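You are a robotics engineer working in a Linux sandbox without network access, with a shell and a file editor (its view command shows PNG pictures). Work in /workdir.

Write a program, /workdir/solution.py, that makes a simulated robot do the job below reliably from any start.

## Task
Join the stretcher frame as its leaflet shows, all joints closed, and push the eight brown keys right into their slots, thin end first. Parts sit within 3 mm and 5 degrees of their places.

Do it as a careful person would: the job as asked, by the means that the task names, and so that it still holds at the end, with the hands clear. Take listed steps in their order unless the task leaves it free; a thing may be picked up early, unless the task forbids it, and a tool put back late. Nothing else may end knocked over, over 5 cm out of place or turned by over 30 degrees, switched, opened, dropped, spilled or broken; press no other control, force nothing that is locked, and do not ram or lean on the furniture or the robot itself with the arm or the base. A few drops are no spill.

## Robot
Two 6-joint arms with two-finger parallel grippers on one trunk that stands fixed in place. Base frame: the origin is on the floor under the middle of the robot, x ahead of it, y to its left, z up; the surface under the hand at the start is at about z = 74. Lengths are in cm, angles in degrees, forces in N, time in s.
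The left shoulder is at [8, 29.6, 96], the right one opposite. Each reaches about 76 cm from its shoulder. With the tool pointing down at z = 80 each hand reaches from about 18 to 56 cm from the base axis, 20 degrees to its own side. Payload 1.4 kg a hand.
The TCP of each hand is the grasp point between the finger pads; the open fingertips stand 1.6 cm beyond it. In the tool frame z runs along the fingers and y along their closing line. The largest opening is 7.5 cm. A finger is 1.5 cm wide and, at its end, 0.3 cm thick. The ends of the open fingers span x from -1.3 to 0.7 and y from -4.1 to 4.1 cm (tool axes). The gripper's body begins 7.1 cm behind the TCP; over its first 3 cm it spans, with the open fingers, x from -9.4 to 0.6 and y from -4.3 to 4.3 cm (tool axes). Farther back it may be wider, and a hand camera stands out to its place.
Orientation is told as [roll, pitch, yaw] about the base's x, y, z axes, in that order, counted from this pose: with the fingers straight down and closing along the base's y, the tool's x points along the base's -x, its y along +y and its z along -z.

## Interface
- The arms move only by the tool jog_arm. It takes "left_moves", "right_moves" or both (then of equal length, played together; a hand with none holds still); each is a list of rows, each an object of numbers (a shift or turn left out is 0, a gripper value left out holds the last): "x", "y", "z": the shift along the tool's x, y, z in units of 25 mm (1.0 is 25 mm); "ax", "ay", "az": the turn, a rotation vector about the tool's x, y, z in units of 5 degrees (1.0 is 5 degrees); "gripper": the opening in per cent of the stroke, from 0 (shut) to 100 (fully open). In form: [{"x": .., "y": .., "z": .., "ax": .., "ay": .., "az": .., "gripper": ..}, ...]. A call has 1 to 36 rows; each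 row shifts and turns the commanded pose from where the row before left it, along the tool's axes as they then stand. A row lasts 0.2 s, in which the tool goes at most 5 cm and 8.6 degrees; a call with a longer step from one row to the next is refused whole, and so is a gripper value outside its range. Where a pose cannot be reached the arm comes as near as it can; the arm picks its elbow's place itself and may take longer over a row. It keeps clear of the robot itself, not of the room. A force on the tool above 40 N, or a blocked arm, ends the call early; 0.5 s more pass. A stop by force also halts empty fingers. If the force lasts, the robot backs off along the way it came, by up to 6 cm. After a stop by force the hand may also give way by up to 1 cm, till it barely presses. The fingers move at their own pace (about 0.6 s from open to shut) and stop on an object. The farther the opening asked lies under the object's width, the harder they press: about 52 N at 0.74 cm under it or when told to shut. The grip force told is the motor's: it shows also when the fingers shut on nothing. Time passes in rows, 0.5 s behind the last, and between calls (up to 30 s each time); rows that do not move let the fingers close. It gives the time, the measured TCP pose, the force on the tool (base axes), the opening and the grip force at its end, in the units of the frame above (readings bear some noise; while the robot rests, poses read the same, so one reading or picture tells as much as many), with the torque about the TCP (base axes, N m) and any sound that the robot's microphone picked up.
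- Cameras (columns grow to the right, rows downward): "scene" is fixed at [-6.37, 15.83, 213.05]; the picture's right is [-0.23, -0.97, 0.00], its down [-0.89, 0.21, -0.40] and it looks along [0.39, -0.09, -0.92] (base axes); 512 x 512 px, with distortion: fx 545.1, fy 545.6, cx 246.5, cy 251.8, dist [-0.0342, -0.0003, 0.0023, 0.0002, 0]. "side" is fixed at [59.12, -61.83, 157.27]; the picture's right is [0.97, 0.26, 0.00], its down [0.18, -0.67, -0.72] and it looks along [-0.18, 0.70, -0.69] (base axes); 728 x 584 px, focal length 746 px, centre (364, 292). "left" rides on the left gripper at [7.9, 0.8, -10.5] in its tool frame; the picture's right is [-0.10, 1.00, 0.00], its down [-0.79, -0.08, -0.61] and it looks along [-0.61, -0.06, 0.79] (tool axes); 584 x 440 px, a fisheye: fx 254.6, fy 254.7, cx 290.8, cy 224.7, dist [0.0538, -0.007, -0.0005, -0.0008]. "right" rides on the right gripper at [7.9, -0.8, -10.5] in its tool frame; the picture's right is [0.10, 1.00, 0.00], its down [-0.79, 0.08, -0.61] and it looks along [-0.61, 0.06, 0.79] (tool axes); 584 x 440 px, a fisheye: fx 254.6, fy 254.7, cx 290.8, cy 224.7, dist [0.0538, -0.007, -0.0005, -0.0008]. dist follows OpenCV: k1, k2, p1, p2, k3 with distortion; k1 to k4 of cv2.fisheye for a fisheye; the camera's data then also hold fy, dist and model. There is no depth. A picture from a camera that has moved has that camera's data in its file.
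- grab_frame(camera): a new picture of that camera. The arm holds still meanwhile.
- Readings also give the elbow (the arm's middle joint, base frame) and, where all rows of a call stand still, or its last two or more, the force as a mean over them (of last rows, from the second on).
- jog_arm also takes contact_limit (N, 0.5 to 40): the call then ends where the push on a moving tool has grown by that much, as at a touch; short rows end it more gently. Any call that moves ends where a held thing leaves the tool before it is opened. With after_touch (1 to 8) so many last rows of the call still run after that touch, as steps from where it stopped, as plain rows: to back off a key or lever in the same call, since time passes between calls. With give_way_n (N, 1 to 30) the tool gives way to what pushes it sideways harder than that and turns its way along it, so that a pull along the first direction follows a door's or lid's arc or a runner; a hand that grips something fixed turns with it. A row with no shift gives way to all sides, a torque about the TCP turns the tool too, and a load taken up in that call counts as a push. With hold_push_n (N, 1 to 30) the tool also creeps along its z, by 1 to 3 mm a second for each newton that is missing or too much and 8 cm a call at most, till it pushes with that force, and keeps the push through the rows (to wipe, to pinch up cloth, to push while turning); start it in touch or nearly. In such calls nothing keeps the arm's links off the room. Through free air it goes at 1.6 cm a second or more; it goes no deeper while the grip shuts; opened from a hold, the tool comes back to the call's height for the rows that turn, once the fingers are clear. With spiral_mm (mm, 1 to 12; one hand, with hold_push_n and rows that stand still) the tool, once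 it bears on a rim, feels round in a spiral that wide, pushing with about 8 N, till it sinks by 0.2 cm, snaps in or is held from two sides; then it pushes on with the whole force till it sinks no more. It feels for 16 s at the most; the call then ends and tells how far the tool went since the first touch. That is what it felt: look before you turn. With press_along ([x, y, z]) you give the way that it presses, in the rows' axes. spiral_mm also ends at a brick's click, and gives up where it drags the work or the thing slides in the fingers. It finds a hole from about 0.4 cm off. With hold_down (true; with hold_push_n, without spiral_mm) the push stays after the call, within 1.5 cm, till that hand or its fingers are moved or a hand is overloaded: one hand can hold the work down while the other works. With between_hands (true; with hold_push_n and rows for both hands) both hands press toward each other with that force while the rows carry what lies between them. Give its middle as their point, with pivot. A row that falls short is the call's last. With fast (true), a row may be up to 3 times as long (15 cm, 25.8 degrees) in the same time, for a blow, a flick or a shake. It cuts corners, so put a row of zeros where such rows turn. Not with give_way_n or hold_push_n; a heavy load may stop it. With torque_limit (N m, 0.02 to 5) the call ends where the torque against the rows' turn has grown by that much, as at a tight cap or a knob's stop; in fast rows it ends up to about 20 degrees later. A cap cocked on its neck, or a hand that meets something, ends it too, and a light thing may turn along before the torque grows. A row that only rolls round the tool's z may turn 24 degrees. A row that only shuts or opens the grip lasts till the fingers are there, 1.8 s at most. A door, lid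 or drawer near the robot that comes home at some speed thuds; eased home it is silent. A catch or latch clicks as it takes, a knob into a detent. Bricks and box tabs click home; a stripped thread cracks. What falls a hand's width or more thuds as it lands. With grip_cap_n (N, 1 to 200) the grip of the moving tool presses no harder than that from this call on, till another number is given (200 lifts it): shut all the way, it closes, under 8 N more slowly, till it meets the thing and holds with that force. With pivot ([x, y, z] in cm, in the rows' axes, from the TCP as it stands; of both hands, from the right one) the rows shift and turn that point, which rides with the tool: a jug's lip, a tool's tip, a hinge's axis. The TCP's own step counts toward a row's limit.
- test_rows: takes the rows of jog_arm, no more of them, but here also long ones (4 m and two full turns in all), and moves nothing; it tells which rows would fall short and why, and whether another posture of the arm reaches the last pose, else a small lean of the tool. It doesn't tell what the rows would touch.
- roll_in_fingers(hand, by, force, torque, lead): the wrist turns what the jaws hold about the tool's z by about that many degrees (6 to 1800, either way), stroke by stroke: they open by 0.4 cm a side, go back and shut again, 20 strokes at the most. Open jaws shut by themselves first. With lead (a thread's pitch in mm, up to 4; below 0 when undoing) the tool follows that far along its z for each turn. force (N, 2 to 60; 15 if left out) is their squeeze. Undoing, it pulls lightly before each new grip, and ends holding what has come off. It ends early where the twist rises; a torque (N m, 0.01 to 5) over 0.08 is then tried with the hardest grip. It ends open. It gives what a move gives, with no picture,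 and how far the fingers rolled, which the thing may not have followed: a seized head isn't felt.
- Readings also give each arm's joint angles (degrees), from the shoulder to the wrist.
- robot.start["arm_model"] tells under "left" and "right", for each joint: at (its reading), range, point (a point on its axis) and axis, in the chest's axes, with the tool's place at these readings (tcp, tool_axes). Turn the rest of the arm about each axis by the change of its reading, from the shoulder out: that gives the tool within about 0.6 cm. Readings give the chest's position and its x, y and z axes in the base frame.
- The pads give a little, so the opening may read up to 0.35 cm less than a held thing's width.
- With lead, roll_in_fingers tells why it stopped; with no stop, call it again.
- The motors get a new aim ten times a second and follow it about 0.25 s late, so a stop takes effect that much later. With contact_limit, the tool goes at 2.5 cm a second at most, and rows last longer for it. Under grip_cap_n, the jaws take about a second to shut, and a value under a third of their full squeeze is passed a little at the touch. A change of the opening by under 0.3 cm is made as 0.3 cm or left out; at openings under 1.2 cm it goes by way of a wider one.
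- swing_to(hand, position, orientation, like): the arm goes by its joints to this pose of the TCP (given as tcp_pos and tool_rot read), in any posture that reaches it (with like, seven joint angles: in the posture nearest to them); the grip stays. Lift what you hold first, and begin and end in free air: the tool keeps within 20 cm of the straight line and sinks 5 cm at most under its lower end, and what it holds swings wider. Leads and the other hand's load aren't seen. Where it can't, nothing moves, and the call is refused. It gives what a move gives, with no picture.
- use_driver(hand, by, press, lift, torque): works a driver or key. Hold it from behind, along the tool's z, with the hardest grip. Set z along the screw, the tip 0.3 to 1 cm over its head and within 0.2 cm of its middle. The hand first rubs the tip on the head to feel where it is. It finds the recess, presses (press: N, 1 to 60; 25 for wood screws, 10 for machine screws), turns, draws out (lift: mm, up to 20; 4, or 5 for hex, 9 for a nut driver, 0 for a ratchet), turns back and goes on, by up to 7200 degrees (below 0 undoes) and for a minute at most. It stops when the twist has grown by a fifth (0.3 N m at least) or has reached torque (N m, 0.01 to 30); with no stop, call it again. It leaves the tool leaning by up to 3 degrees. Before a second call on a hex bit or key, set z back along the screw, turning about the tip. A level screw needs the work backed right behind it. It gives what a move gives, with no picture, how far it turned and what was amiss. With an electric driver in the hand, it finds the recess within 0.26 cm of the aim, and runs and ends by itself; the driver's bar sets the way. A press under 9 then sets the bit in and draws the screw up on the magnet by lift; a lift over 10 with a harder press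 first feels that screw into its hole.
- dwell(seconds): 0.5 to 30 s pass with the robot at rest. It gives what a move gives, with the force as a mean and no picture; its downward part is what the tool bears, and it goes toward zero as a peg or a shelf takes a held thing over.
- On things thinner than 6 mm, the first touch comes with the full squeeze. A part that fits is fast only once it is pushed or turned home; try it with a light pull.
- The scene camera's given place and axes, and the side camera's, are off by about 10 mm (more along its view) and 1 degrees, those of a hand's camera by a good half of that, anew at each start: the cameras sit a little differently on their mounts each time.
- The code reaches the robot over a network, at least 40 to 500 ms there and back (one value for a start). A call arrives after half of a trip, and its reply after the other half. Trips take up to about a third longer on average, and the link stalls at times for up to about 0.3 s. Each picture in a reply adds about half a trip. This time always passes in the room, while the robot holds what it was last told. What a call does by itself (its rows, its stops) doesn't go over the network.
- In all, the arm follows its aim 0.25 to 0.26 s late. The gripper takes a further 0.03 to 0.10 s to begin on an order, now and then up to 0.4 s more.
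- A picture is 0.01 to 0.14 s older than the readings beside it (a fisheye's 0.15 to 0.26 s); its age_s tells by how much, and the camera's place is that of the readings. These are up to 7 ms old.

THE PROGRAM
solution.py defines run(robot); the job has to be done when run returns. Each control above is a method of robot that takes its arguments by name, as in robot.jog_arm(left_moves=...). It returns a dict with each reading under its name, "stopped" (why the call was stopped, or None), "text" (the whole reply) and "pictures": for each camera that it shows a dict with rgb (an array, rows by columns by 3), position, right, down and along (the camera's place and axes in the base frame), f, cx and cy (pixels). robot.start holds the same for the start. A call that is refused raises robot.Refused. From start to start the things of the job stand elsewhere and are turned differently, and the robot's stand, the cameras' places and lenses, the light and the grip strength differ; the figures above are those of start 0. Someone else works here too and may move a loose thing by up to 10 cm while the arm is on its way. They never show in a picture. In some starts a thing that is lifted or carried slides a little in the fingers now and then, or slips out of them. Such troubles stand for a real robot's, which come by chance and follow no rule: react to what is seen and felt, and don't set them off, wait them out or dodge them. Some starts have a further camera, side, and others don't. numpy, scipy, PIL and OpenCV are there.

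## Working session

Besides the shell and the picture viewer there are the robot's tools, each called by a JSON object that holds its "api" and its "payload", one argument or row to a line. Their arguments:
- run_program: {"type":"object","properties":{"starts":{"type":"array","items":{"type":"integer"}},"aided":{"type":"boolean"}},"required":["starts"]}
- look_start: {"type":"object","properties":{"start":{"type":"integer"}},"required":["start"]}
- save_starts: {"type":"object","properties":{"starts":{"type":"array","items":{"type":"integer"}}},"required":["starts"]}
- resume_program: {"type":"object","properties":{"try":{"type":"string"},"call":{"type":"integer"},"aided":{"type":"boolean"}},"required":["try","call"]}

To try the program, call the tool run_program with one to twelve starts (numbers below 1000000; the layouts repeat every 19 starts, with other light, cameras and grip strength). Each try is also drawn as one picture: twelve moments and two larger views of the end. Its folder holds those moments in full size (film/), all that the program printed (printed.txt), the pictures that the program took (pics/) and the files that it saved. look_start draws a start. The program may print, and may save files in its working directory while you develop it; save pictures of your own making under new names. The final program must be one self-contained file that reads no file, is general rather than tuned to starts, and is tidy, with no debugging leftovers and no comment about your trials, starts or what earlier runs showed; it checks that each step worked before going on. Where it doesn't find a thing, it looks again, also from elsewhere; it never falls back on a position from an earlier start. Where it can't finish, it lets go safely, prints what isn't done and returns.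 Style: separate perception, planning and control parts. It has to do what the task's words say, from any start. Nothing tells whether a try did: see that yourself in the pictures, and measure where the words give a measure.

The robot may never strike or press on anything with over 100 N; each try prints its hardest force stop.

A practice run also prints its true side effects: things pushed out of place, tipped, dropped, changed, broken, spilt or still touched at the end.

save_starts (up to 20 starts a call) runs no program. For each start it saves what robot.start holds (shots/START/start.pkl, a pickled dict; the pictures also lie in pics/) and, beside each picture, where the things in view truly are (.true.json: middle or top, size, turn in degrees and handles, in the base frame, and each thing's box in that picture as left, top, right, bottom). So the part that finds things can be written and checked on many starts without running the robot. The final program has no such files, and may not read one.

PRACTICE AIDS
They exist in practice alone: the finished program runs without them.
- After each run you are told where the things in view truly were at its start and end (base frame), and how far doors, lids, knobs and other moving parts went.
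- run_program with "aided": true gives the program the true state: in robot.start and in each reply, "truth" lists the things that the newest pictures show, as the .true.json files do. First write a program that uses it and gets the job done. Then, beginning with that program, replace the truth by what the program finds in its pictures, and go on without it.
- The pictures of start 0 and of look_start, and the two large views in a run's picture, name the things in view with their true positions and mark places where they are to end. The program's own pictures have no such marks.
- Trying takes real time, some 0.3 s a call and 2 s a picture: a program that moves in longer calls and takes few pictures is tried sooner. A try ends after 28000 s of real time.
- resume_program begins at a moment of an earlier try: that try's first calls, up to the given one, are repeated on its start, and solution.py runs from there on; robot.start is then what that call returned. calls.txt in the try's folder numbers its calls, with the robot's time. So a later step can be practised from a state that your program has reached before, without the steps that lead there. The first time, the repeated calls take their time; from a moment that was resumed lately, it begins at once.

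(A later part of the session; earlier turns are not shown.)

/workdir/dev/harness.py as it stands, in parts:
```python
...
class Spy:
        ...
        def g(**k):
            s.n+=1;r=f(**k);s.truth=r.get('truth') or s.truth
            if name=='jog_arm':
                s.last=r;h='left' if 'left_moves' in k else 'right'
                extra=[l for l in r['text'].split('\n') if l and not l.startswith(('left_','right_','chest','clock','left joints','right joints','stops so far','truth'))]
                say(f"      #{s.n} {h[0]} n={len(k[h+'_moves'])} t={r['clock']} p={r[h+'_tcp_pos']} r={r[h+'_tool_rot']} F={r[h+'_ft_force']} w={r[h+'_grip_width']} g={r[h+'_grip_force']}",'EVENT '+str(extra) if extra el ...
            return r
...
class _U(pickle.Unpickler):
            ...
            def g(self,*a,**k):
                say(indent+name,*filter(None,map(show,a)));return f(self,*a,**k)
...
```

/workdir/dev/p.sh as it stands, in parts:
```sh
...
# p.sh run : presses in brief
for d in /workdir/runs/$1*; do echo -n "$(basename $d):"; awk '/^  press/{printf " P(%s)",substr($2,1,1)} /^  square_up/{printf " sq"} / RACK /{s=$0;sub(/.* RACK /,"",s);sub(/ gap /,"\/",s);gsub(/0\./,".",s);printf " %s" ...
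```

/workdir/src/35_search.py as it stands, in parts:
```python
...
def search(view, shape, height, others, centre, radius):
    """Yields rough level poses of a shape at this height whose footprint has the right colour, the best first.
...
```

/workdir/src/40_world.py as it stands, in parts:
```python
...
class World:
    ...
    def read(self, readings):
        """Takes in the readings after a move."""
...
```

```bash
cd /workdir && cat > dev/g.py <<'E'
import sys,re,glob
# g.py run : one line per glide
for d in sorted(glob.glob(f'/workdir/runs/{sys.argv[1]}*')):
    L=open(d+'/log.txt').read().split('\n');print('==',d.split('/')[-1]);kinds=sys.argv[2] if len(sys.argv)>2 else 'L'
    i=0;hold=''
    while i<len(L):
        l=L[i]
        if l.startswith('  slide'): hold=re.search(r'hold\((.*?)\)',l).group(1)
        if l.startswith('  glide'):
            goal=float(l.split()[-1]);F=[];j=i+1
            while L[j].startswith('      #'):
                m=re.search(r'#(\d+).*F=\[(.*?)\]',L[j]);F.append([float(x) for x in m.group(2).split(',')]);n=m.group(1);j+=1
            if F and j+1<len(L) and 'held' in L[j+1] and L[j+1].split()[1][0] in kinds:
                m=re.search(r'misfit (\[.*?\]).* S \[(\S+ \S+)',L[j+1]);g=re.search(r'grip (\[.*?\])',L[j+1]).group(1)
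                print(n,L[j+1].split()[1],f'to{goal:.1f} n{len(F)} Fxy{max((f[0]**2+f[1]**2)**.5 for f in F):.0f} Fz{max(f[2] for f in F):.0f}',m and m.group(1),m and m.group(2),hold.replace(' sk0',''))
        i+=1
E
python3 dev/g.py 031
```

```text
== 031_start1
346 L1 to1.3 n5 Fxy3 Fz1 [-0.03  1.49  2.41] 56.45 34.30 at3.1 flip0 p0
364 L1 to1.3 n6 Fxy4 Fz4 [-0.03  1.48  2.29] 56.49 34.19 at3.1 flip0 p0
380 L1 to1.3 n6 Fxy3 Fz2 [-0.06  1.45  2.12] 56.47 34.28 at3.1 flip0 p0
396 L1 to1.3 n6 Fxy3 Fz1 [0.01 1.5  2.01] 56.49 34.23 at3.1 flip0 p0
422 L1 to1.3 n7 Fxy3 Fz1 [ 0.22  1.52 -3.24] 56.48 34.37 at-3.1 flip1 p0
443 L1 to1.3 n7 Fxy3 Fz1 [ 0.19  1.44 -2.92] 56.48 34.39 at-3.1 flip1 p0
467 L1 to1.3 n6 Fxy3 Fz1 [ 0.19  1.45 -2.37] 56.49 34.36 at-3.1 flip1 p0
483 L1 to1.3 n6 Fxy3 Fz1 [ 0.14  1.41 -2.43] 56.49 34.35 at-3.1 flip1 p0
503 L1 to0.5 n2 Fxy3 Fz1 [-0.21  0.85 -1.78] 56.56 34.25 at-4.4 flip0 p12
508 L1 to0.0 n4 Fxy4 Fz1 [-0.2   0.22 -0.12] 56.74 34.22 at-4.4 flip0 p12
510 L1 to0.0 n1 Fxy4 Fz0 [-0.32  0.3  -0.23] 57.13 34.16 at-4.4 flip0 p12
== 031_start13
352 L2 to1.3 n6 Fxy4 Fz1 [0.18 1.41 2.07] 56.53 4.55 at3.1 flip0 p0
368 L2 to1.3 n6 Fxy4 Fz2 [0.22 1.43 1.93] 56.62 4.50 at3.1 flip0 p0
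384 L2 to1.3 n6 Fxy4 Fz1 [0.06 1.49 2.64] 56.62 4.49 at3.1 flip0 p0
399 L2 to1.3 n5 Fxy4 Fz1 [-0.11  1.55  2.71] 56.62 4.53 at3.1 flip0 p0
427 L2 to1.3 n6 Fxy4 Fz1 [-0.15  1.76 -2.55] 56.64 4.50 at-3.1 flip1 p-12
458 L2 to1.3 n7 Fxy4 Fz2 [-0.05  1.53 -2.5 ] 56.72 4.42 at-3.1 flip1 p-12
483 L2 to1.3 n8 Fxy6 Fz1 [-0.14  2.34 -0.35] 57.66 4.38 at-3.1 flip1 p-12
520 L2 to1.3 n9 Fxy4 Fz1 [-0.26  2.32 -0.4 ] 58.62 4.37 at-3.1 flip1 p-12
567 L2 to1.3 n5 Fxy3 Fz1 [-0.27  2.21 -3.39] 59.09 4.72 at-4.6 flip1 p12
585 L2 to1.3 n7 Fxy3 Fz1 [-0.24  1.55 -2.47] 59.21 4.67 at-4.6 flip1 p12
602 L2 to1.3 n7 Fxy3 Fz1 [-0.01  1.6  -2.9 ] 59.30 4.68 at-4.6 flip1 p12
633 L2 to1.3 n7 Fxy3 Fz1 [ 0.07  1.51 -2.94] 59.34 4.66 at-4.6 flip1 p12
664 L2 to1.3 n6 Fxy3 Fz1 [-0.05  1.54 -2.44] 59.38 4.59 at-4.4 flip0 p12
668 L2 to0.5 n3 Fxy6 Fz2 [-0.2   0.48 -0.66] 59.67 4.59 at-4.4 flip0 p12
672 L2 to0.0 n3 Fxy7 Fz2 [-0.34  0.11  0.36] 59.89 4.61 at-4.4 flip0 p12
== 031_start14
293 L1 to1.3 n6 Fxy3 Fz1 [0.04 1.51 1.99] 50.60 23.61 at3.1 flip0 p0
309 L1 to1.3 n5 Fxy3 Fz1 [0.08 1.55 2.39] 50.63 23.62 at3.1 flip0 p0
330 L1 to1.3 n6 Fxy3 Fz2 [-0.09  1.47  2.36] 50.63 23.59 at3.1 flip0 p0
353 L1 to1.3 n6 Fxy3 Fz2 [-0.18  1.36  2.48] 50.65 23.61 at3.1 flip0 p0
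356 L1 to0.5 n2 Fxy3 Fz0 [-0.07  0.45  0.7 ] 50.66 23.59 at3.1 flip0 p0
359 L1 to0.0 n2 Fxy3 Fz1 [0.06 0.19 0.21] 50.84 23.62 at3.1 flip0 p0
361 L1 to0.0 n1 Fxy4 Fz1 [0.2  0.18 0.12] 50.96 23.59 at3.1 flip0 p0
== 031_start15
337 L2 to1.3 n6 Fxy3 Fz1 [-0.06  1.4  -2.35] 55.09 34.11 at-3.1 flip1 p0
358 L2 to1.3 n6 Fxy3 Fz1 [-0.01  1.42 -2.67] 55.13 34.11 at-3.1 flip1 p0
375 L2 to1.3 n6 Fxy3 Fz1 [ 0.07  1.39 -2.49] 55.19 34.13 at-3.1 flip1 p0
392 L2 to1.3 n6 Fxy3 Fz1 [ 0.12  1.38 -2.68] 55.16 34.13 at-3.1 flip1 p0
395 L2 to0.5 n2 Fxy3 Fz1 [ 0.05  0.45 -0.64] 55.19 34.14 at-3.1 flip1 p0
399 L2 to0.0 n3 Fxy4 Fz1 [-0.16  0.17 -0.09] 55.47 34.10 at-3.1 flip1 p0
401 L2 to0.0 n1 Fxy4 Fz1 [-0.25  0.15 -0.02] 55.62 34.09 at-3.1 flip1 p0
== 031_start16
274 L2 to1.3 n5 Fxy3 Fz2 [-0.1   1.57 -2.35] 56.82 -1.78 at-3.1 flip1 p0
293 L2 to1.3 n5 Fxy4 Fz1 [-0.12  1.59 -2.07] 56.83 -1.80 at-3.1 flip1 p0
314 L2 to1.3 n7 Fxy4 Fz1 [ 0.12  1.44 -2.91] 56.86 -1.81 at-3.1 flip1 p0
346 L2 to1.3 n6 Fxy4 Fz1 [ 0.05  1.54 -2.77] 56.90 -1.76 at-3.1 flip1 p0
399 L2 to1.3 n6 Fxy4 Fz1 [0.03 1.55 2.57] 56.84 -1.79 at3.1 flip0 p12
421 L2 to1.3 n7 Fxy4 Fz1 [-0.19  1.48  2.82] 56.88 -1.75 at3.1 flip0 p12
460 L2 to1.3 n10 Fxy5 Fz1 [-0.07  2.5   1.15] 57.84 -1.61 at3.1 flip0 p12
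484 L2 to1.3 n9 Fxy5 Fz2 [0.28 2.44 0.76] 58.97 -1.46 at3.1 flip0 p12
560 L2 to1.3 n7 Fxy5 Fz2 [0.64 2.37 0.29] 59.73 -1.71 at4.6 flip0 p-12
599 L2 to1.3 n8 Fxy5 Fz1 [ 0.86  2.38 -0.01] 60.76 -1.47 at4.6 flip0 p-12
629 L2 to1.3 n9 Fxy5 Fz1 [ 0.86  2.36 -0.05] 61.85 -1.15 at4.6 flip0 p-12
650 L2 to1.3 n10 Fxy5 Fz2 [ 0.86  2.37 -0.03] 62.90 -0.73 at4.6 flip0 p-12
737 L2 to1.3 n8 Fxy4 Fz1 [0.23 2.4  0.24] 63.74 -0.28 at4.4 flip1 p-12
757 L2 to1.3 n9 Fxy5 Fz1 [0.61 2.34 0.01] 64.57 0.01 at4.4 flip1 p-12
778 L2 to1.3 n10 Fxy5 Fz1 [ 0.57  2.37 -0.11] 65.56 0.41 at4.4 flip1 p-12
802 L2 to1.3 n10 Fxy5 Fz1 [ 0.57  2.36 -0.2 ] 66.04 0.62 at4.4 flip1 p-12
908 L2 to1.3 n5 Fxy4 Fz2 [0.08 1.63 2.05] 66.05 0.71 at3.1 flip0 p0
925 L2 to1.3 n5 Fxy4 Fz2 [0.14 1.42 1.67] 66.06 0.66 at3.1 flip0 p0
928 L2 to0.5 n2 Fxy5 Fz1 [0.2  0.44 1.04] 66.07 0.70 at3.1 flip0 p0
933 L2 to0.0 n4 Fxy6 Fz1 [0.23 0.16 0.22] 66.20 0.68 at3.1 flip0 p0
935 L2 to0.0 n1 Fxy5 Fz1 [0.27 0.16 0.21] 66.34 0.71 at3.1 flip0 p0
== 031_start3
== 031_start4
314 L1 to1.3 n5 Fxy3 Fz2 [-0.11  1.29 -1.9 ] 50.60 22.35 at-3.1 flip1 p0
317 L1 to0.5 n2 Fxy1 Fz0 [-0.09  0.42 -0.86] 50.61 22.39 at-3.1 flip1 p0
321 L1 to0.0 n3 Fxy3 Fz0 [-0.13  0.18 -0.07] 50.76 22.38 at-3.1 flip1 p0
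323 L1 to0.0 n1 Fxy4 Fz-0 [-0.18  0.18  0.06] 50.97 22.36 at-3.1 flip1 p0
== 031_start5
338 L2 to1.3 n6 Fxy2 Fz1 [0.08 1.52 2.29] 50.08 15.98 at3.1 flip0 p0
358 L2 to1.3 n6 Fxy2 Fz1 [0.05 1.47 2.44] 50.09 15.98 at3.1 flip0 p0
377 L2 to1.3 n8 Fxy4 Fz2 [0.15 1.59 2.79] 50.19 15.95 at3.1 flip0 p0
404 L2 to1.3 n6 Fxy3 Fz1 [-0.13  1.72  2.97] 50.39 15.93 at3.1 flip0 p0
438 L2 to1.3 n10 Fxy7 Fz13 [-0.4   3.02 -0.48] 50.48 16.18 at-3.1 flip1 p0
459 L2 to1.3 n10 Fxy7 Fz14 [-0.47  2.78 -0.71] 50.51 16.33 at-3.1 flip1 p0
484 L2 to1.3 n10 Fxy8 Fz14 [-0.45  2.88 -0.18] 50.52 16.39 at-3.1 flip1 p0
509 L2 to1.3 n10 Fxy6 Fz15 [-0.43  2.78 -0.52] 50.48 16.35 at-3.1 flip1 p0
538 L2 to1.3 n9 Fxy4 Fz1 [-0.42  2.36 -1.95] 51.24 16.12 at-2.9 flip0 p12
566 L2 to1.3 n7 Fxy3 Fz2 [-0.17  1.38 -1.34] 51.29 16.01 at-2.9 flip0 p12
570 L2 to0.5 n3 Fxy4 Fz1 [-0.29  1.37  0.12] 52.18 16.00 at-2.9 flip0 p12
574 L2 to0.0 n3 Fxy4 Fz5 [-0.34  1.4  -0.74] 53.78 15.93 at-2.9 flip0 p12
578 L2 to0.0 n3 Fxy4 Fz2 [-0.83  1.37 -1.57] 55.43 16.08 at-2.9 flip0 p12
== 031_start6
297 L1 to1.3 n8 Fxy3 Fz1 [0.02 1.6  2.6 ] 51.81 25.91 at3.1 flip0 p0
315 L1 to1.3 n7 Fxy2 Fz2 [-0.05  1.58  2.54] 52.04 25.96 at3.1 flip0 p0
332 L1 to1.3 n7 Fxy3 Fz1 [-0.15  1.6   2.76] 52.21 25.97 at3.1 flip0 p0
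354 L1 to1.3 n8 Fxy3 Fz2 [-0.1   1.51  2.58] 52.32 25.93 at3.1 flip0 p0
358 L1 to0.5 n3 Fxy4 Fz1 [0.04 1.52 2.9 ] 53.37 26.10 at3.1 flip0 p0
362 L1 to0.0 n3 Fxy4 Fz1 [-0.09  1.49  3.04] 54.79 26.37 at3.1 flip0 p0
366 L1 to0.0 n3 Fxy5 Fz1 [-0.43  1.42  3.28] 56.20 26.92 at3.1 flip0 p0
== 031_start7
325 L1 to1.3 n6 Fxy2 Fz1 [-0.05  1.5   2.41] 53.17 30.25 at3.1 flip0 p0
347 L1 to1.3 n6 Fxy3 Fz1 [0.12 1.33 1.89] 53.14 30.19 at3.1 flip0 p0
367 L1 to1.3 n6 Fxy2 Fz1 [0.33 1.47 1.68] 53.19 30.15 at3.1 flip0 p0
384 L1 to1.3 n6 Fxy2 Fz2 [0.42 1.4  1.4 ] 53.19 30.15 at3.1 flip0 p0
387 L1 to0.5 n2 Fxy2 Fz0 [0.39 0.48 0.52] 53.17 30.19 at3.1 flip0 p0
390 L1 to0.0 n2 Fxy4 Fz1 [0.48 0.22 0.16] 53.36 30.21 at3.1 flip0 p0
392 L1 to0.0 n1 Fxy3 Fz2 [0.56 0.24 0.18] 53.58 30.26 at3.1 flip0 p0
== 031_start8
350 L1 to1.3 n6 Fxy4 Fz1 [-0.19  1.52  2.5 ] 56.87 1.83 at3.1 flip0 p0
366 L1 to1.3 n5 Fxy4 Fz1 [-0.14  1.58  1.95] 56.89 1.86 at3.1 flip0 p0
393 L1 to1.3 n9 Fxy6 Fz1 [0.25 2.25 0.16] 57.61 1.67 at3.1 flip0 p0
416 L1 to1.3 n8 Fxy7 Fz1 [0.34 2.35 0.06] 58.68 1.68 at3.1 flip0 p0
546 L1 to1.3 n6 Fxy4 Fz2 [ 0.1   1.49 -2.26] 58.84 1.49 at-3.1 flip1 p-12
563 L1 to1.3 n6 Fxy5 Fz1 [-0.04  1.53 -1.99] 58.97 1.51 at-3.1 flip1 p-12
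589 L1 to1.3 n7 Fxy5 Fz3 [-0.32  1.28 -1.03] 58.98 1.54 at-3.1 flip1 p-12
592 L1 to0.5 n2 Fxy4 Fz0 [-0.42  0.53 -0.23] 59.03 1.59 at-3.1 flip1 p-12
597 L1 to0.0 n4 Fxy5 Fz0 [-0.37  0.23 -0.17] 59.36 1.45 at-3.1 flip1 p-12
599 L1 to0.0 n1 Fxy4 Fz0 [-0.36  0.22 -0.14] 59.55 1.39 at-3.1 flip1 p-12
== 031_start9
301 L2 to1.3 n7 Fxy3 Fz2 [0.05 1.44 2.48] 50.68 26.41 at3.1 flip0 p0
318 L2 to1.3 n6 Fxy3 Fz1 [-0.11  1.49  2.61] 50.72 26.38 at3.1 flip0 p0
335 L2 to1.3 n6 Fxy2 Fz1 [-0.02  1.29  2.37] 50.70 26.40 at3.1 flip0 p0
355 L2 to1.3 n9 Fxy6 Fz7 [0.   1.41 2.51] 50.80 26.45 at3.1 flip0 p0
388 L2 to1.3 n10 Fxy6 Fz8 [-0.09  2.63 -0.68] 50.84 26.66 at-3.1 flip1 p0
409 L2 to1.3 n10 Fxy7 Fz12 [-0.12  2.55  0.18] 50.86 26.56 at-3.1 flip1 p0
434 L2 to1.3 n10 Fxy6 Fz14 [ 0.02  2.84 -0.15] 50.84 26.46 at-3.1 flip1 p0
465 L2 to1.3 n10 Fxy10 Fz19 [ 0.09  2.8  -0.23] 50.78 26.38 at-3.1 flip1 p0
490 L2 to1.3 n5 Fxy2 Fz2 [ 0.01  1.6  -2.65] 50.72 26.41 at-4.4 flip0 p12
509 L2 to1.3 n5 Fxy2 Fz1 [ 0.02  1.55 -2.46] 50.73 26.30 at-4.4 flip0 p12
526 L2 to1.3 n6 Fxy2 Fz2 [-0.04  1.54 -2.32] 50.77 26.22 at-4.4 flip0 p12
542 L2 to1.3 n5 Fxy3 Fz2 [ 0.02  1.54 -2.34] 50.81 26.22 at-4.4 flip0 p12
568 L2 to1.3 n6 Fxy3 Fz1 [-0.12  1.48  2.34] 50.80 26.55 at4.4 flip1 p-12
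601 L2 to1.3 n9 Fxy4 Fz2 [0.6  1.7  2.15] 51.36 26.58 at4.4 flip1 p-12
622 L2 to1.3 n10 Fxy4 Fz2 [0.51 2.46 0.1 ] 52.41 26.67 at4.4 flip1 p-12
646 L2 to1.3 n7 Fxy4 Fz2 [ 0.48  2.37 -0.34] 53.24 26.74 at4.4 flip1 p-12
749 L2 to1.3 n6 Fxy2 Fz1 [-0.01  1.6   2.44] 53.19 26.61 at4.6 flip0 p-12
775 L2 to1.3 n7 Fxy3 Fz1 [0.18 1.48 1.95] 53.24 26.59 at4.6 flip0 p-12
796 L2 to1.3 n5 Fxy3 Fz2 [0.44 1.6  1.65] 53.27 26.52 at4.6 flip0 p-12
815 L2 to1.3 n6 Fxy2 Fz1 [0.54 1.56 1.59] 53.31 26.54 at4.6 flip0 p-12
876 L2 to1.3 n6 Fxy4 Fz1 [-0.6   2.35 -0.15] 54.03 26.84 at-4.6 flip1 p24
897 L2 to1.3 n7 Fxy3 Fz1 [-0.43  1.55 -1.58] 54.20 26.80 at-4.6 flip1 p24
917 L2 to1.3 n8 Fxy3 Fz2 [-0.5   1.53 -1.41] 54.30 26.84 at-4.6 flip1 p24
942 L2 to1.3 n7 Fxy3 Fz4 [-0.58  1.32 -1.11] 54.30 26.82 at-4.6 flip1 p24
945 L2 to0.5 n2 Fxy3 Fz1 [-0.65  0.41 -0.13] 54.34 26.88 at-4.6 flip1 p24
948 L2 to0.0 n2 Fxy4 Fz1 [-0.74  0.19  0.05] 54.56 26.82 at-4.6 flip1 p24
950 L2 to0.0 n1 Fxy3 Fz0 [-0.77  0.22  0.06] 54.74 26.80 at-4.6 flip1 p24
```

```bash
cd /workdir && cat src/50_holds.py
```

```text
# ======================================================================================
# Planning: the frame's layout and the ways to take hold of its parts
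# ======================================================================================

FRAME_DEPTH = BAR_WIDTH + 2 * SHORT_HALF        # from the stamped bar's middle to the other long bar's
STAGING_GAP = TENON_LENGTH + 0.6                # how far from home a part is laid down before it is slid in
LEAST_WAIT = FRAME_DEPTH + 2 * STAGING_GAP      # where the other long bar leaves just enough room for that
KEY_HOME, KEY_ENTRY, KEY_READY = 2.4, 1.6, -1.2     # depths of a key's tip in its slot
KEY_CAUGHT = 0.22                                   # a tip that is seen this deep has found its slot
KEY_HELD = 1.2                                      # from here on the jaws can span the key and its bar
KEY_SPAN = BAR_WIDTH + 2 * KEY_HALF - KEY_HOME
KEY_SLANT = 7.0                                 # the second key of a corner passes the first at this angle

SHALLOW, TIPPING = 1.3, 62.0    # a bar on its side is held this near its top, and let go at this tilt
PALM = lattice(np.linspace(-9.4, 0.6, 11), np.linspace(-4.3, 4.3, 7), [-6.8])       # in the tool frame
LENS = np.array([[7.9, 0.0, -10.5]])

# Homes in the stamped bar's frame; the slots of the short bars face inward.
SHORT_HOMES = [flat(side * CORNER_AT, FRAME_DEPTH / 2, 0, side * 90) for side in (1, -1)]
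BRACE_HOMES = [flat(0, FRAME_DEPTH / 2, 0, yaw) for yaw in (90, -90)]
CLOSING_HOME = flat(0, FRAME_DEPTH, 0, 180)

Hold = namedtuple("Hold", "tool opening cost skew")
Zone = namedtuple("Zone", "pose half")


class Holds:
    """A family of tool poses in a part's frame, as arrays."""

    def __init__(self, holds):
        self.holds = holds
        self.tools, self.openings, self.costs, self.skews = (np.array(column) for column in zip(*holds))

    def __getitem__(self, index):
        return self.holds[index]


def tool_at(tip, flip, pitch, skew):
    """The tool with its fingertips about a point: pitched about its closing line, then skewed about the part's x."""
    matrix = rot((skew, 0, 0)) @ rot((0, pitch, 0)) @ rot((0, 0, flip)) @ TOOL_DOWN
    return pose(tip - matrix @ (0.1, 0, 1.6), matrix)


def tip_drop(pitch, skew, opening):
    """How far the fingertips' lowest corner lies under their middle."""
    return 0.6 * abs(np.sin(np.radians(pitch))) + (opening / 2 + 0.3) * abs(np.sin(np.radians(skew)))


def headroom(shape, points):
    """How high the lowest of these points that lie over a bar is above it."""
    over = (np.abs(points[:, :2]) < shape.core[:2] + 0.3).all(1)
    return (points[over, 2] - shape.core[2]).min(initial=np.inf)


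def bar_hold(shape, depth, at, flip, pitch, skew):
    """A hold with the fingertips this far under a bar's top, or as far as the hand's body and its camera allow.

    A skewed hold bears on the far top edge and low on the near face; the bar then rolls flat against the pads.
    """
    sine, cosine = np.sin(np.radians(abs(skew))), np.cos(np.radians(skew))
    opening = 2 * shape.core[1] * cosine + 2.7 * sine + (1.2 if skew else 1.6)
    height = shape.core[2] - depth + tip_drop(pitch, skew, opening)
    held = tool_at(np.array([at, 0, height]), flip, pitch, 0)
    lack = max(0.2 - headroom(shape, apply(held, PALM)), 1.8 - headroom(shape, apply(held, LENS)), 0)
    aside = (0.35 - height) * np.tan(np.radians(skew))
    cost = 0.08 * abs(at) + (pitch / 30) ** 2 + (skew / 12) ** 2 + lack
    if depth - lack < (2.6 if skew else min(depth, 2.0)):
        cost = np.inf
    return Hold(tool_at(np.array([at, aside, height + lack]), flip, pitch, skew), opening, cost, skew)


def key_hold(flip, pitch, skew):
    """Keys are held by the head, with the fingertips hardly under their lower face."""
    tip = np.array([-2.0, 0, tip_drop(pitch, 0, 0) - 0.18])
    return Hold(tool_at(tip, flip, pitch, skew), 3.2, (pitch / 9) ** 2 + (skew / 12) ** 2, skew)


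@functools.cache
def holds_for(shape):
    """The upright holds on a part, and all holds: those once for each skew, in the same order."""
    if shape is KEY:
        holds = [key_hold(flip, pitch, skew) for skew in (0, 8, -8, 16, -16, 23, -23)
                 for flip in (0, 180) for pitch in (0, 7, -7, 14, -14)]
    else:
        places = (0, 3, -3, 4.5, -4.5) if shape.kind is LONG else (0, 1.5, -1.5, 5, -5)
        depths = [2 * shape.core[2] - 0.5] + [SHALLOW] * (shape is not shape.kind)
        holds = [bar_hold(shape, depth, at, flip, pitch, skew) for skew in (0, 8, -8, 15, -15, 21, -21)
                 for depth in depths for at in places for flip in (0, 180)
                 for pitch in (0, 12, -12, 24, -24, 35, -35, 45, -45)]
    return Holds([hold for hold in holds if not hold.skew]), Holds(holds)


@functools.cache
def hooks_for(shape):
    """Shut fingers laid over a bar's far top edge, or a tenon's, to draw it nearer."""
    edges = [(at, *shape.core[1:], flip) for flip in (0, 180)
             for at in ((0, 6, -6, 12, -12, 18, -18) if shape.kind is LONG else (0, 5.5, -5.5))]
    if shape.kind is not LONG:
        edges += [(at, *shape.corners[1, :, 1:].max(0), flip) for at, flip in ((8.3, 0), (-8.3, 180))]
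    hooks = []
    for (at, half, top, flip), side, lean, pitch in itertools.product(edges, (1, -1), range(30, 63, 4),
                                                                      (0, 15, -15, 30, -30)):
        tool = tool_at(np.array([at, side * half, top]), flip, pitch, side * lean)
        tool = tool @ pose((0, 0.45 * np.sign(tool[2, 1]), 1.0))
        if headroom(shape, apply(tool, HAND_POINTS[HAND_POINTS[:, 2] < -1])) > 0.15:
            cost = (lean / 30) ** 2 + (pitch / 30) ** 2 + 0.06 * (shape.core[0] - abs(at))
            hooks.append(Hold(tool, 0.0, cost, side * lean))
    return Holds(hooks)


@functools.cache
def key_touches():
    """Shut fingertips set on a key, to drag it."""
    return Holds([Hold(tool_at(np.array([at, 0, KEY_THICK / 2]), flip, pitch, skew), 0.0,
                       abs(at) + (pitch / 15) ** 2 + (skew / 15) ** 2, skew)
                  for at, flip, pitch, skew in lattice((0, -1.6, 1.6), range(0, 360, 45), (0, 15, -15), (0, 15, -15))])


def tipped(shape, side, angle):
    """How a bar moves, in its own frame, as it is tipped to one side over its lower edge."""
    edge = shape.core * (0, side, -1)
    return pose(edge, rot((-side * angle, 0, 0))) @ pose(-edge)


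@functools.cache
def squeezes_for(corner):
    """Jaws across a key that is home and its bar, in the key's frame; corner is the side of a key to keep clear of."""
    holds = []
    for flip, pitch, skew in itertools.product((90, -90), (0, 12, -12, 22, -22), (0, 7, -7, 13, -13)):
        turn = flat(0, 0, 0, 90)
        tool = turn @ tool_at(np.zeros(3), flip - 90, pitch, skew)
        if tool[1, 0] * corner < 0 and tool[1, 2] * corner < -0.01:
            continue
        aside = -corner * (0.25 if tool[1, 0] * corner > 0 else 0.5)
        inner = -KEY_SPAN / 2 * tool[2, 1] * np.sign(tool[0, 1])
        tool = shifted(tool, (KEY_SPAN / 2 - KEY_HALF, aside, tip_drop(pitch, 0, 0) - 0.55 - inner))
        holds.append(Hold(tool, 7.5, (pitch / 15) ** 2 + (skew / 7) ** 2 + abs(aside), skew))
    return Holds(holds)


class Slot:
    """A key slot. corner is the side, in the key's frame, on which the corner's first key stands (0: it is the first)."""

    def __init__(self, bar, at):
        self.bar, self.at = bar, at
        self.corner = np.sign(at) if bar.shape is SHORT else 0

    def key_at(self, depth, slanted=False):
        """The pose of a key whose tip is this deep in the slot."""
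        tip = flat(self.at, BAR_WIDTH / 2 - depth, 0, -90 + slanted * self.corner * KEY_SLANT)
        return self.bar.pose @ tip @ pose((-KEY_HALF, 0, 0))

    def tip_of(self, key):
        """Where a key's tip is: its depth, and how far it is to the side and above."""
        return apply(inverse(self.key_at(0)) @ key.pose, (KEY_HALF, 0, 0)) - (KEY_HALF, 0, 0)

    def holds(self, key):
        depth, aside, above = self.tip_of(key)
        return KEY_CAUGHT < depth < KEY_HOME + 0.7 and abs(aside) < 0.7 and abs(above) < 0.6


def slots_of(longs, shorts):
    """The eight slots in the leaflet's order."""
    return ([Slot(bar, side * LONG_SLOT_AT) for bar in longs for side in (1, -1)]
            + [Slot(bar, side * SHORT_SLOT_AT) for bar in shorts for side in (1, -1)])


@functools.cache
def footprint(shape):
    """Points that cover a part's underside."""
    points = []
    for block in shape.corners[shape.material != HOLE]:
        (x0, y0, z), (x1, y1, _) = block.min(0), block.max(0)
        points.append(lattice(np.linspace(x0, x1, int((x1 - x0) / 1.3) + 2), (y0, 0, y1), [z]))
    return np.vstack(points)


def zones_at(shape, where, margin=0.3):
    """The areas that must be free to lay a bar down at this pose: its own, and that of the fingers."""
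    return [Zone(where, shape.half[:2] + margin), Zone(where, np.array([5.5, 3.6]) + margin)]


def within(points, zones):
    """For each row of points, whether any of them lies in a zone."""
    hit = np.zeros(points.shape[:-2], bool)
    for zone in zones:
        hit |= (np.abs(apply(inverse(zone.pose), points)[..., :2]) < zone.half).all(-1).any(-1)
    return hit
```

```bash
cd /workdir && python3 dev/g.py 029 | cut -c1-80; sed -n 1,75p src/20_shapes.py
```

```text
== 029_start0
264 L2 to1.4 n5 Fxy3 Fz1 [0.04 1.67 2.33] 51.71 25.82 at3.1 flip0 p0
268 L2 to0.5 n3 Fxy3 Fz1 [-0.02  0.39  0.78] 52.08 25.82 at3.1 flip0 p0
272 L2 to-0.5 n3 Fxy4 Fz1 [0.09 0.16 0.07] 52.62 25.81 at3.1 flip0 p0
276 L2 to-0.5 n3 Fxy6 Fz4 [0.13 0.15 0.04] 53.43 25.91 at3.1 flip0 p0
932 L2 to0.5 n2 Fxy2 Fz1 [-0.47  0.63  0.67] 53.90 26.53 at3.1 flip0 p0
936 L2 to-0.5 n3 Fxy4 Fz1 [0.   0.17 0.19] 54.54 26.47 at3.1 flip0 p0
939 L2 to-0.5 n2 Fxy4 Fz1 [0.19 0.17 0.13] 55.12 26.49 at3.1 flip0 p0
973 L2 to-0.5 n3 Fxy5 Fz2 [0.21 0.2  0.12] 55.67 26.40 at3.1 flip0 p0
975 L2 to-0.5 n1 Fxy3 Fz1 [0.24 0.19 0.1 ] 56.32 26.53 at3.1 flip0 p0
== 029_start1
355 L1 to1.4 n5 Fxy3 Fz1 [0.09 1.68 2.27] 57.00 25.99 at3.1 flip0 p0
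359 L1 to0.5 n3 Fxy3 Fz1 [0.08 0.38 0.72] 56.95 25.96 at3.1 flip0 p0
362 L1 to-0.5 n2 Fxy5 Fz2 [0.17 0.15 0.14] 57.46 26.08 at3.1 flip0 p0
365 L1 to-0.5 n2 Fxy4 Fz1 [0.34 0.19 0.18] 58.23 26.19 at3.1 flip0 p0
402 L1 to-0.5 n3 Fxy3 Fz1 [0.41 0.2  0.17] 58.75 26.26 at3.1 flip0 p0
404 L1 to-0.5 n1 Fxy4 Fz0 [0.32 0.16 0.09] 59.29 26.37 at3.1 flip0 p0
426 L1 to-0.5 n4 Fxy4 Fz1 [0.39 0.21 0.12] 59.80 26.45 at3.1 flip0 p0
429 L1 to-0.5 n2 Fxy5 Fz2 [0.29 0.15 0.03] 60.52 26.59 at3.1 flip0 p0
603 L1 to0.5 n4 Fxy5 Fz1 [ 1.03  1.3  -3.01] 62.81 27.38 at3.1 flip0 p0
607 L1 to-0.5 n3 Fxy5 Fz1 [ 1.16  1.3  -3.03] 64.46 27.86 at3.1 flip0 p0
611 L1 to-0.5 n3 Fxy4 Fz1 [ 1.2   1.28 -3.04] 66.13 28.44 at3.1 flip0 p0
628 L1 to0.5 n3 Fxy5 Fz1 None None at3.1 flip0 p0
632 L1 to-0.5 n3 Fxy5 Fz1 None None at3.1 flip0 p0
637 L1 to-0.5 n4 Fxy6 Fz1 None None at3.1 flip0 p0
== 029_start14
263 L1 to1.4 n5 Fxy3 Fz1 [0.09 1.64 2.06] 50.61 23.92 at3.1 flip0 p0
266 L1 to0.5 n2 Fxy3 Fz1 [0.21 0.5  1.19] 50.65 23.87 at3.1 flip0 p0
270 L1 to-0.5 n3 Fxy5 Fz1 [0.24 0.16 0.2 ] 51.36 24.01 at3.1 flip0 p0
272 L1 to-0.5 n1 Fxy3 Fz1 [0.34 0.2  0.18] 52.04 24.14 at3.1 flip0 p0
295 L1 to-0.5 n3 Fxy4 Fz2 [0.51 0.22 0.23] 52.48 24.21 at3.1 flip0 p0
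298 L1 to-0.5 n2 Fxy4 Fz-0 [0.55 0.21 0.14] 53.21 24.27 at3.1 flip0 p0
320 L1 to-0.5 n3 Fxy4 Fz2 [0.48 0.24 0.24] 53.68 24.47 at3.1 flip0 p0
322 L1 to-0.5 n1 Fxy4 Fz0 [0.55 0.24 0.12] 54.26 24.57 at3.1 flip0 p0
347 L1 to-0.5 n3 Fxy4 Fz0 [0.46 0.23 0.22] 54.72 24.73 at3.1 flip0 p0
349 L1 to-0.5 n1 Fxy3 Fz1 [0.44 0.2  0.06] 55.43 24.86 at3.1 flip0 p0
940 L1 to0.5 n2 Fxy3 Fz1 [0.4  0.68 0.34] 55.94 25.03 at3.1 flip0 p0
944 L1 to-0.5 n3 Fxy4 Fz1 [0.6  0.23 0.22] 56.47 25.11 at3.1 flip0 p0
946 L1 to-0.5 n1 Fxy5 Fz-1 [0.56 0.23 0.17] 56.99 25.23 at3.1 flip0 p0
967 L1 to-0.5 n3 Fxy4 Fz1 [0.51 0.23 0.17] 57.58 25.43 at3.1 flip0 p0
970 L1 to-0.5 n2 Fxy5 Fz1 [0.47 0.18 0.07] 58.21 25.57 at3.1 flip0 p0
994 L1 to-0.5 n3 Fxy4 Fz1 [0.47 0.24 0.22] 58.70 25.70 at3.1 flip0 p0
997 L1 to-0.5 n2 Fxy5 Fz1 [0.6  0.23 0.17] 59.38 25.88 at3.1 flip0 p0
1019 L1 to-0.5 n3 Fxy4 Fz2 [0.64 0.24 0.17] 60.03 26.01 at3.1 flip0 p0
1021 L1 to-0.5 n1 Fxy4 Fz0 [0.52 0.21 0.15] 60.54 26.21 at3.1 flip0 p0
== 029_start15
320 L2 to1.4 n5 Fxy2 Fz1 [0.09 1.59 2.36] 54.82 27.88 at3.1 flip0 p0
323 L2 to0.5 n2 Fxy3 Fz1 [0.17 0.38 0.71] 54.83 27.89 at3.1 flip0 p0
327 L2 to-0.5 n3 Fxy4 Fz1 [0.29 0.21 0.22] 55.54 27.98 at3.1 flip0 p0
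329 L2 to-0.5 n1 Fxy4 Fz0 [0.29 0.18 0.11] 56.08 28.11 at3.1 flip0 p0
719 L2 to0.5 n2 Fxy2 Fz-0 [ 0.35  0.56 -1.02] 56.52 27.95 at3.1 flip0 p0
723 L2 to-0.5 n3 Fxy4 Fz0 [0.36 0.26 0.17] 57.11 28.06 at3.1 flip0 p0
726 L2 to-0.5 n2 Fxy4 Fz1 [0.28 0.19 0.03] 57.79 28.20 at3.1 flip0 p0
886 L2 to-0.5 n4 Fxy5 Fz1 [0.24 0.2  0.2 ] 58.40 28.39 at3.1 flip0 p0
888 L2 to-0.5 n1 Fxy4 Fz1 [0.43 0.24 0.16] 58.98 28.47 at3.1 flip0 p0
993 L2 to-0.5 n3 Fxy4 Fz1 [0.51 0.29 0.26] 59.50 28.56 at3.1 flip0 p0
995 L2 to-0.5 n1 Fxy4 Fz2 [0.52 0.26 0.15] 60.06 28.68 at3.1 flip0 p0
1018 L2 to-0.5 n3 Fxy5 Fz2 [0.61 0.26 0.18] 60.44 28.79 at3.1 flip0 p0
1021 L2 to-0.5 n2 Fxy5 Fz1 [0.6  0.25 0.14] 61.24 28.97 at3.1 flip0 p0
1044 L2 to-0.5 n3 Fxy5 Fz1 [0.54 0.27 0.3 ] 61.73 29.15 at3.1 flip0 p0
1046 L2 to-0.5 n1 Fxy4 Fz1 [0.59 0.27 0.19] 62.38 29.38 at3.1 flip0 p0
== 029_start16
374 L2 to1.4 n5 Fxy4 Fz1 [-0.02  1.43 -1.86] 56.93 -1.74 at-3.1 flip1 p0
377 L2 to0.5 n2 Fxy4 Fz1 [ 0.01  0.41 -0.88] 56.97 -1.71 at-3.1 flip1 p0
380 L2 to-0.5 n2 Fxy4 Fz0 [-0.21  0.17 -0.15] 57.48 -1.70 at-3.1 flip1 p0
382 L2 to-0.5 n1 Fxy5 Fz1 [-0.24  0.16 -0.01] 57.99 -1.77 at-3.1 flip1 p0
823 L2 to-0.5 n4 Fxy6 Fz1 [ 0.03  0.16 -0.3 ] 58.65 -2.48 at-3.1 flip1 p0
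826 L2 to-0.5 n2 Fxy5 Fz1 [-0.22  0.23 -0.22] 59.45 -2.51 at-3.1 flip1 p0
1003 L2 to-0.5 n3 Fxy5 Fz2 [-0.55  0.26 -0.33] 60.04 -2.73 at-3.1 flip1 p-12
1006 L2 to-0.5 n2 Fxy5 Fz1 [-0.57  0.26 -0.29] 60.87 -2.83 at-3.1 flip1 p-12
1025 L2 to-0.5 n3 Fxy4 Fz1 [-0.46  0.19  0.31] 61.27 -2.83 at-4.4 flip0 p12
1027 L2 to-0.5 n1 Fxy7 Fz2 [-0.54  0.24  0.01] 61.80 -2.93 at-4.4 flip0 p12
1094 L2 to-0.5 n3 Fxy5 Fz2 [-0.43  0.29 -0.52] 62.45 -3.23 at-3.1 flip1 p-12
1098 L2 to-0.5 n3 Fxy6 Fz1 [-0.49  0.29 -0.28] 63.35 -3.35 at-3.1 flip1 p-12
1126 L2 to-0.5 n4 Fxy6 Fz2 [-0.53  0.26  0.03] 63.83 -3.42 at-4.4 flip0 p12
1128 L2 to-0.5 n1 Fxy5 Fz-0 [-0.78  0.26  0.2 ] 64.41 -3.31 at-4.4 flip0 p12
== 029_start2
276 L1 to1.4 n6 Fxy4 Fz2 [0.17 2.41 2.32] 53.72 1.24 at3.1 flip0 p0
294 L1 to1.4 n7 Fxy5 Fz4 [0.15 1.75 1.7 ] 54.08 1.24 at3.1 flip0 p0
298 L1 to0.5 n3 Fxy6 Fz4 [0.23 0.35 0.08] 54.03 1.24 at3.1 flip0 p0
302 L1 to-0.5 n3 Fxy7 Fz4 [0.36 0.21 0.16] 54.55 1.28 at3.1 flip0 p0
304 L1 to-0.5 n1 Fxy8 Fz3 [0.34 0.19 0.12] 55.17 1.31 at3.1 flip0 p0
327 L1 to-0.5 n3 Fxy5 Fz1 [0.53 0.22 0.2 ] 55.51 1.31 at3.1 flip0 p0
329 L1 to-0.5 n1 Fxy3 Fz1 [0.58 0.22 0.15] 56.11 1.34 at3.1 flip0 p0
353 L1 to-0.5 n3 Fxy5 Fz1 [0.59 0.23 0.22] 56.54 1.49 at3.1 flip0 p0
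355 L1 to-0.5 n1 Fxy5 Fz1 [0.65 0.24 0.12] 57.15 1.54 at3.1 flip0 p0
383 L1 to-0.5 n3 Fxy5 Fz1 [0.59 0.25 0.13] 57.74 1.64 at3.1 flip0 p0
386 L1 to-0.5 n2 Fxy6 Fz1 [0.61 0.24 0.1 ] 58.57 1.77 at3.1 flip0 p0
735 L1 to0.5 n2 Fxy4 Fz1 [ 0.55  0.57 -0.63] 58.74 1.90 at3.1 flip0 p0
739 L1 to-0.5 n3 Fxy4 Fz1 [0.53 0.24 0.09] 59.36 1.96 at3.1 flip0 p0
741 L1 to-0.5 n1 Fxy5 Fz0 [0.52 0.23 0.09] 59.91 2.03 at3.1 flip0 p0
921 L1 to-0.5 n4 Fxy5 Fz2 [ 0.11  0.22 -0.03] 60.35 2.28 at-4.4 flip0 p0
923 L1 to-0.5 n1 Fxy5 Fz0 [-0.12  0.2  -0.1 ] 60.90 2.40 at-4.4 flip0 p0
== 029_start3
230 L2 to1.4 n5 Fxy3 Fz1 [0.04 1.65 2.19] 43.97 17.96 at3.1 flip0 p0
233 L2 to0.5 n2 Fxy3 Fz1 [0.1  0.52 1.35] 43.95 17.99 at3.1 flip0 p0
237 L2 to-0.5 n3 Fxy4 Fz2 [0.23 0.14 0.33] 44.58 18.11 at3.1 flip0 p0
239 L2 to-0.5 n1 Fxy3 Fz0 [0.24 0.14 0.26] 45.04 18.19 at3.1 flip0 p0
664 L2 to-0.5 n4 Fxy4 Fz1 [0.49 0.19 0.16] 46.04 18.06 at3.1 flip0 p0
667 L2 to-0.5 n2 Fxy4 Fz2 [0.53 0.18 0.15] 46.67 18.15 at3.1 flip0 p0
800 L2 to-0.5 n3 Fxy4 Fz1 [0.48 0.22 0.23] 47.12 18.29 at3.1 flip0 p0
803 L2 to-0.5 n2 Fxy4 Fz1 [0.68 0.23 0.19] 47.83 18.42 at3.1 flip0 p0
826 L2 to-0.5 n4 Fxy4 Fz0 [0.58 0.23 0.26] 48.40 18.65 at3.1 flip0 p0
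828 L2 to-0.5 n1 Fxy4 Fz1 [0.58 0.22 0.18] 48.93 18.78 at3.1 flip0 p0
850 L2 to-0.5 n3 Fxy4 Fz0 [0.59 0.25 0.3 ] 49.33 18.80 at3.1 flip0 p0
853 L2 to-0.5 n2 Fxy4 Fz0 [0.64 0.25 0.31] 50.02 18.95 at3.1 flip0 p0
== 029_start5
# ======================================================================================
# Perception: shapes of the parts
# ======================================================================================

BENCH, WOOD, WOOD_SIDE, BROWN, HOLE, FINGER, UNKNOWN = range(7)

BAR_HEIGHT, BAR_WIDTH, BRACE_WIDTH = 3.4, 3.2, 2.6
LONG_HALF, SHORT_HALF, TENON_LENGTH = 20.0, 6.8, 2.2
TENON_WIDTH, TENON_HEIGHT, CHAMFER = 2.2, 1.0, 0.2
CORNER_AT = LONG_HALF - BAR_WIDTH / 2
LONG_SLOT_AT, SHORT_SLOT_AT = 13.2, 3.2
MORTISE_DARK, SLOT_DARK = (2.28, 1.0), (1.54, 0.53)      # the part of each opening that looks dark
KEY_HALF, KEY_THICK, KEY_HEAD, KEY_TIP, KEY_BEVEL = 2.49, 0.5, 1.82, 1.14, 0.14
RACK_HALF, RACK_PLATE, RACK_TOP = (11.0, 7.5), 0.4, 1.62
RAIL_AT, RAIL_WIDTH, RAIL_HALF = 4.0, 2.52, 10.5
BAR_Z, BAR_TOP = TABLE_Z + BAR_HEIGHT / 2, TABLE_Z + BAR_HEIGHT
# Sections of a finger: tool z, from x, to x, inner and outer face counted from the pad.
FINGER_SECTIONS = ((-5.2, -6.55, 0.82, 0.37, 2.32), (-1.12, -2.8, 0.75, 0.05, 0.72),
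                   (1.6, -0.52, 0.7, 0.0, 0.28))

BLOCK_FACES = ((0, 1, 3, 2), (4, 5, 7, 6), (0, 1, 5, 4), (2, 3, 7, 6), (0, 2, 6, 4), (1, 3, 7, 5))
BLOCK_EDGES = [(tuple(sorted(set(f) & set(g))), (i, j))
               for (i, f), (j, g) in itertools.combinations(enumerate(BLOCK_FACES), 2)
               if len(set(f) & set(g)) == 2]


def loft(sections):
    """Convex blocks between rectangles (x, y0, y1, z0, z1) that follow each other along x."""
    rings = [[(x, y, z) for y in (y0, y1) for z in (z0, z1)] for x, y0, y1, z0, z1 in sections]
    return [np.array(a + b, float) for a, b in zip(rings, rings[1:])]


def box(x0, x1, y0, y1, z0, z1):
    return loft([(x0, y0, y1, z0, z1), (x1, y0, y1, z0, z1)])


def taper(sections):
    """Like loft, for centred rectangles (x, width, height)."""
    return loft([(x, -w / 2, w / 2, -h / 2, h / 2) for x, w, h in sections])


class Shape:
    """Convex blocks with a material each, and points along their edges."""

    def __init__(self, groups, spacing=0.2, kind=None):
        self.kind = kind or self        # the upright shape, if this one is a bar that lies on its side
        self.corners = np.array([b for blocks, _ in groups for b in blocks])
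        self.material = np.array([m for blocks, m in groups for _ in blocks])
        quads = self.corners[:, np.array(BLOCK_FACES)]
        normal = unit(np.cross(quads[:, :, 2] - quads[:, :, 0], quads[:, :, 3] - quads[:, :, 1]))
        outward = quads.mean(2) - self.corners.mean(1)[:, None]
        self.normal = normal * np.sign((normal * outward).sum(-1, keepdims=True))
        self.offset = (self.normal * quads.mean(2)).sum(-1)
        rows = []
        for block, corners in enumerate(self.corners):
            for (a, b), faces in BLOCK_EDGES:
                length = norm(corners[b] - corners[a])
                count = int(round(length / spacing))
                rows += [(block, a, b, *faces, k, (k + 0.5) / count) for k in range(count)]
        rows = np.array(rows)
        block, a, b, face_a, face_b, self.rank = rows[:, :6].astype(int).T
        start, end = self.corners[block, a], self.corners[block, b]
        self.points = start + rows[:, 6:] * (end - start)
        self.tangents = unit(end - start)
        self.sides = np.stack([self.normal[block, face_a], self.normal[block, face_b]], 1)
        self.spacing = spacing
        self.half, self.core = np.abs(self.corners).max((0, 1)), np.abs(self.corners[0]).max(0)
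        self.holes = self.corners[self.material == HOLE].mean(1)


def hole(at, size):
    """A dark opening in a bar's inner face; its lower lip is lit."""
    width, height = size
    return box(at - width / 2, at + width / 2, BAR_WIDTH / 2 - 0.02, BAR_WIDTH / 2 + 0.003,
               0.055 - height / 2, 0.055 + height / 2)
```

```bash
cd /workdir && cat dev/p.sh; dev/p.sh 031 2>/dev/null | cut -c1-220; ls runs/031_start7; sed -n '/def press_for/,/def tipping_for/p' src/60_plan.py
```

```text
#!/bin/bash
# p.sh run : presses in brief
for d in /workdir/runs/$1*; do echo -n "$(basename $d):"; awk '/^  press/{printf " P(%s)",substr($2,1,1)} /^  square_up/{printf " sq"} / RACK /{s=$0;sub(/.* RACK /,"",s);sub(/ gap /,"\/",s);gsub(/0\./,".",s);printf " %s",s} /^  enter/{printf " K"} END{print ""}' $d/log.txt; done
031_start1: -.07/2.15 -.06/1.42 .01/.26 -.07/.38 sq -.31/.29 -.12/.22 -.09/.26 .01/.21 K K P(S) sq -.05/.36 K K K K K K K K P(S) sq -.02/.41 P(S) sq -.04/.29 P(S) sq -.03/.26
031_start13: .01/2.32 .08/.69 -.03/.23 sq -.09/.17 -.09/.21 -.13/.20 -.07/.25 P(L) sq .02/.24 K K K K K K P(L) sq -.24/.35 -.29/.23 .08/.29 K P(L) sq -.25/.23 -.19/.33 -.01/.30
031_start14: -.44/2.15 -.45/.67 -.34/.26 -.22/.22 sq .01/.19 P(S) sq .01/.26 P(S) sq .08/.21 K K K K K K K K K P(S) sq -.21/.57 .03/.24
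031_start15: .36/2.24 .38/.66 .11/.20 -.01/.16 sq -.03/.15 P(S) sq -.06/.28 P(S) sq -.11/.30 -.09/.26 .05/.21 K K K K K K K P(S) sq -.19/.36 -.19/.31 .19/.56 .18/.57 .17/.58 K K P(L) sq -.00/.20
031_start16: -.09/1.96 -.08/.77 -.05/.23 -.06/.23 sq -.02/.18 K
031_start3:
031_start4: -.16/1.90 -.16/.70 -.17/.20 -.21/.20 sq -.01/.14 K K K K K K P(S) sq .03/.40 K K P(S) sq .37/.25 -.23/.37 -.21/.31 -.06/.27 P(L) sq -.00/.15 P(L) sq -.10/.31 .00/.30 P(S) sq .13/.19 .06/.14
031_start5: -.21/1.81 -.17/1.41 -.11/1.64 -.10/1.88 sq -.25/1.07 -.16/1.25 -.21/1.27 -.02/1.29 P(S) sq .01/.71 .14/.25 .17/.26 .15/.24 -.21/.37 P(S) sq -.07/.22 K K K K P(S) sq .29/1.91 .19/.99 -.06/.32 K K K K K K P(S) 
031_start6: -.06/2.34 -.14/2.45 sq -.23/.34 -.09/.11 -.04/.17 K K K K K K P(S) sq .03/.28 K K P(S) sq -.03/.53 P(S) sq -.05/.31 P(S) sq .04/.24
031_start7: .41/1.85 .41/.64 .46/.28 .46/.30 sq -.01/.17 K K K K K K P(S) sq -.17/.31 .06/.36 K K P(S) sq -.16/.58 .21/.63 .17/.62 .14/.59 -.03/.56 P(L) sq -.08/.19 -.07/.21 P(L) sq -.05/.21 P(S) sq -.07/.28
031_start8: -.46/1.61 -.52/.61 -.50/.28 -.50/.27 sq -.03/.13 K K K P(L) sq .05/.59 .01/.53 K K K K P(L) sq -.42/.27 -.23/.26 -.11/.19 .25/.24 .12/.26 K K P(L) sq -.11/.13 -.08/.13 P(L) sq -.12/.18 -.13/.20 -.18/.21 .02/.
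031_start9: -.53/1.67 -.53/.45 -.54/.21 -.54/.24 sq -.13/.12 -.01/.13 K K K K K K K K K
calls.txt
ck
film
film.png
fit
log.txt
pics
printed.txt
solution.py
    def press_for(self, frame):
        """The long bar by which to press the frame shut, and the hold; the push is to take the frame toward its site."""
        outward = (self.site - frame.stamped.pose)[:3, 3] @ self.site[:3, 1]
        options = []
        for bar, price in ((frame.closing, 0.0), (frame.stamped, 1.0 - 4 * outward)):
            with contextlib.suppress(Setback):
                grasp = self.hold_for([bar.pose, bar.pose @ pose((0, 0.8, 0))], holds_for(LONG)[0], bar)
                options.append((grasp.cost + price, bar, grasp))
        if not options:
            raise Setback("no hand reaches the frame")
        return min(options, key=lambda option: option[0])[1:]

    def tipping_for(self, bar, side):
```

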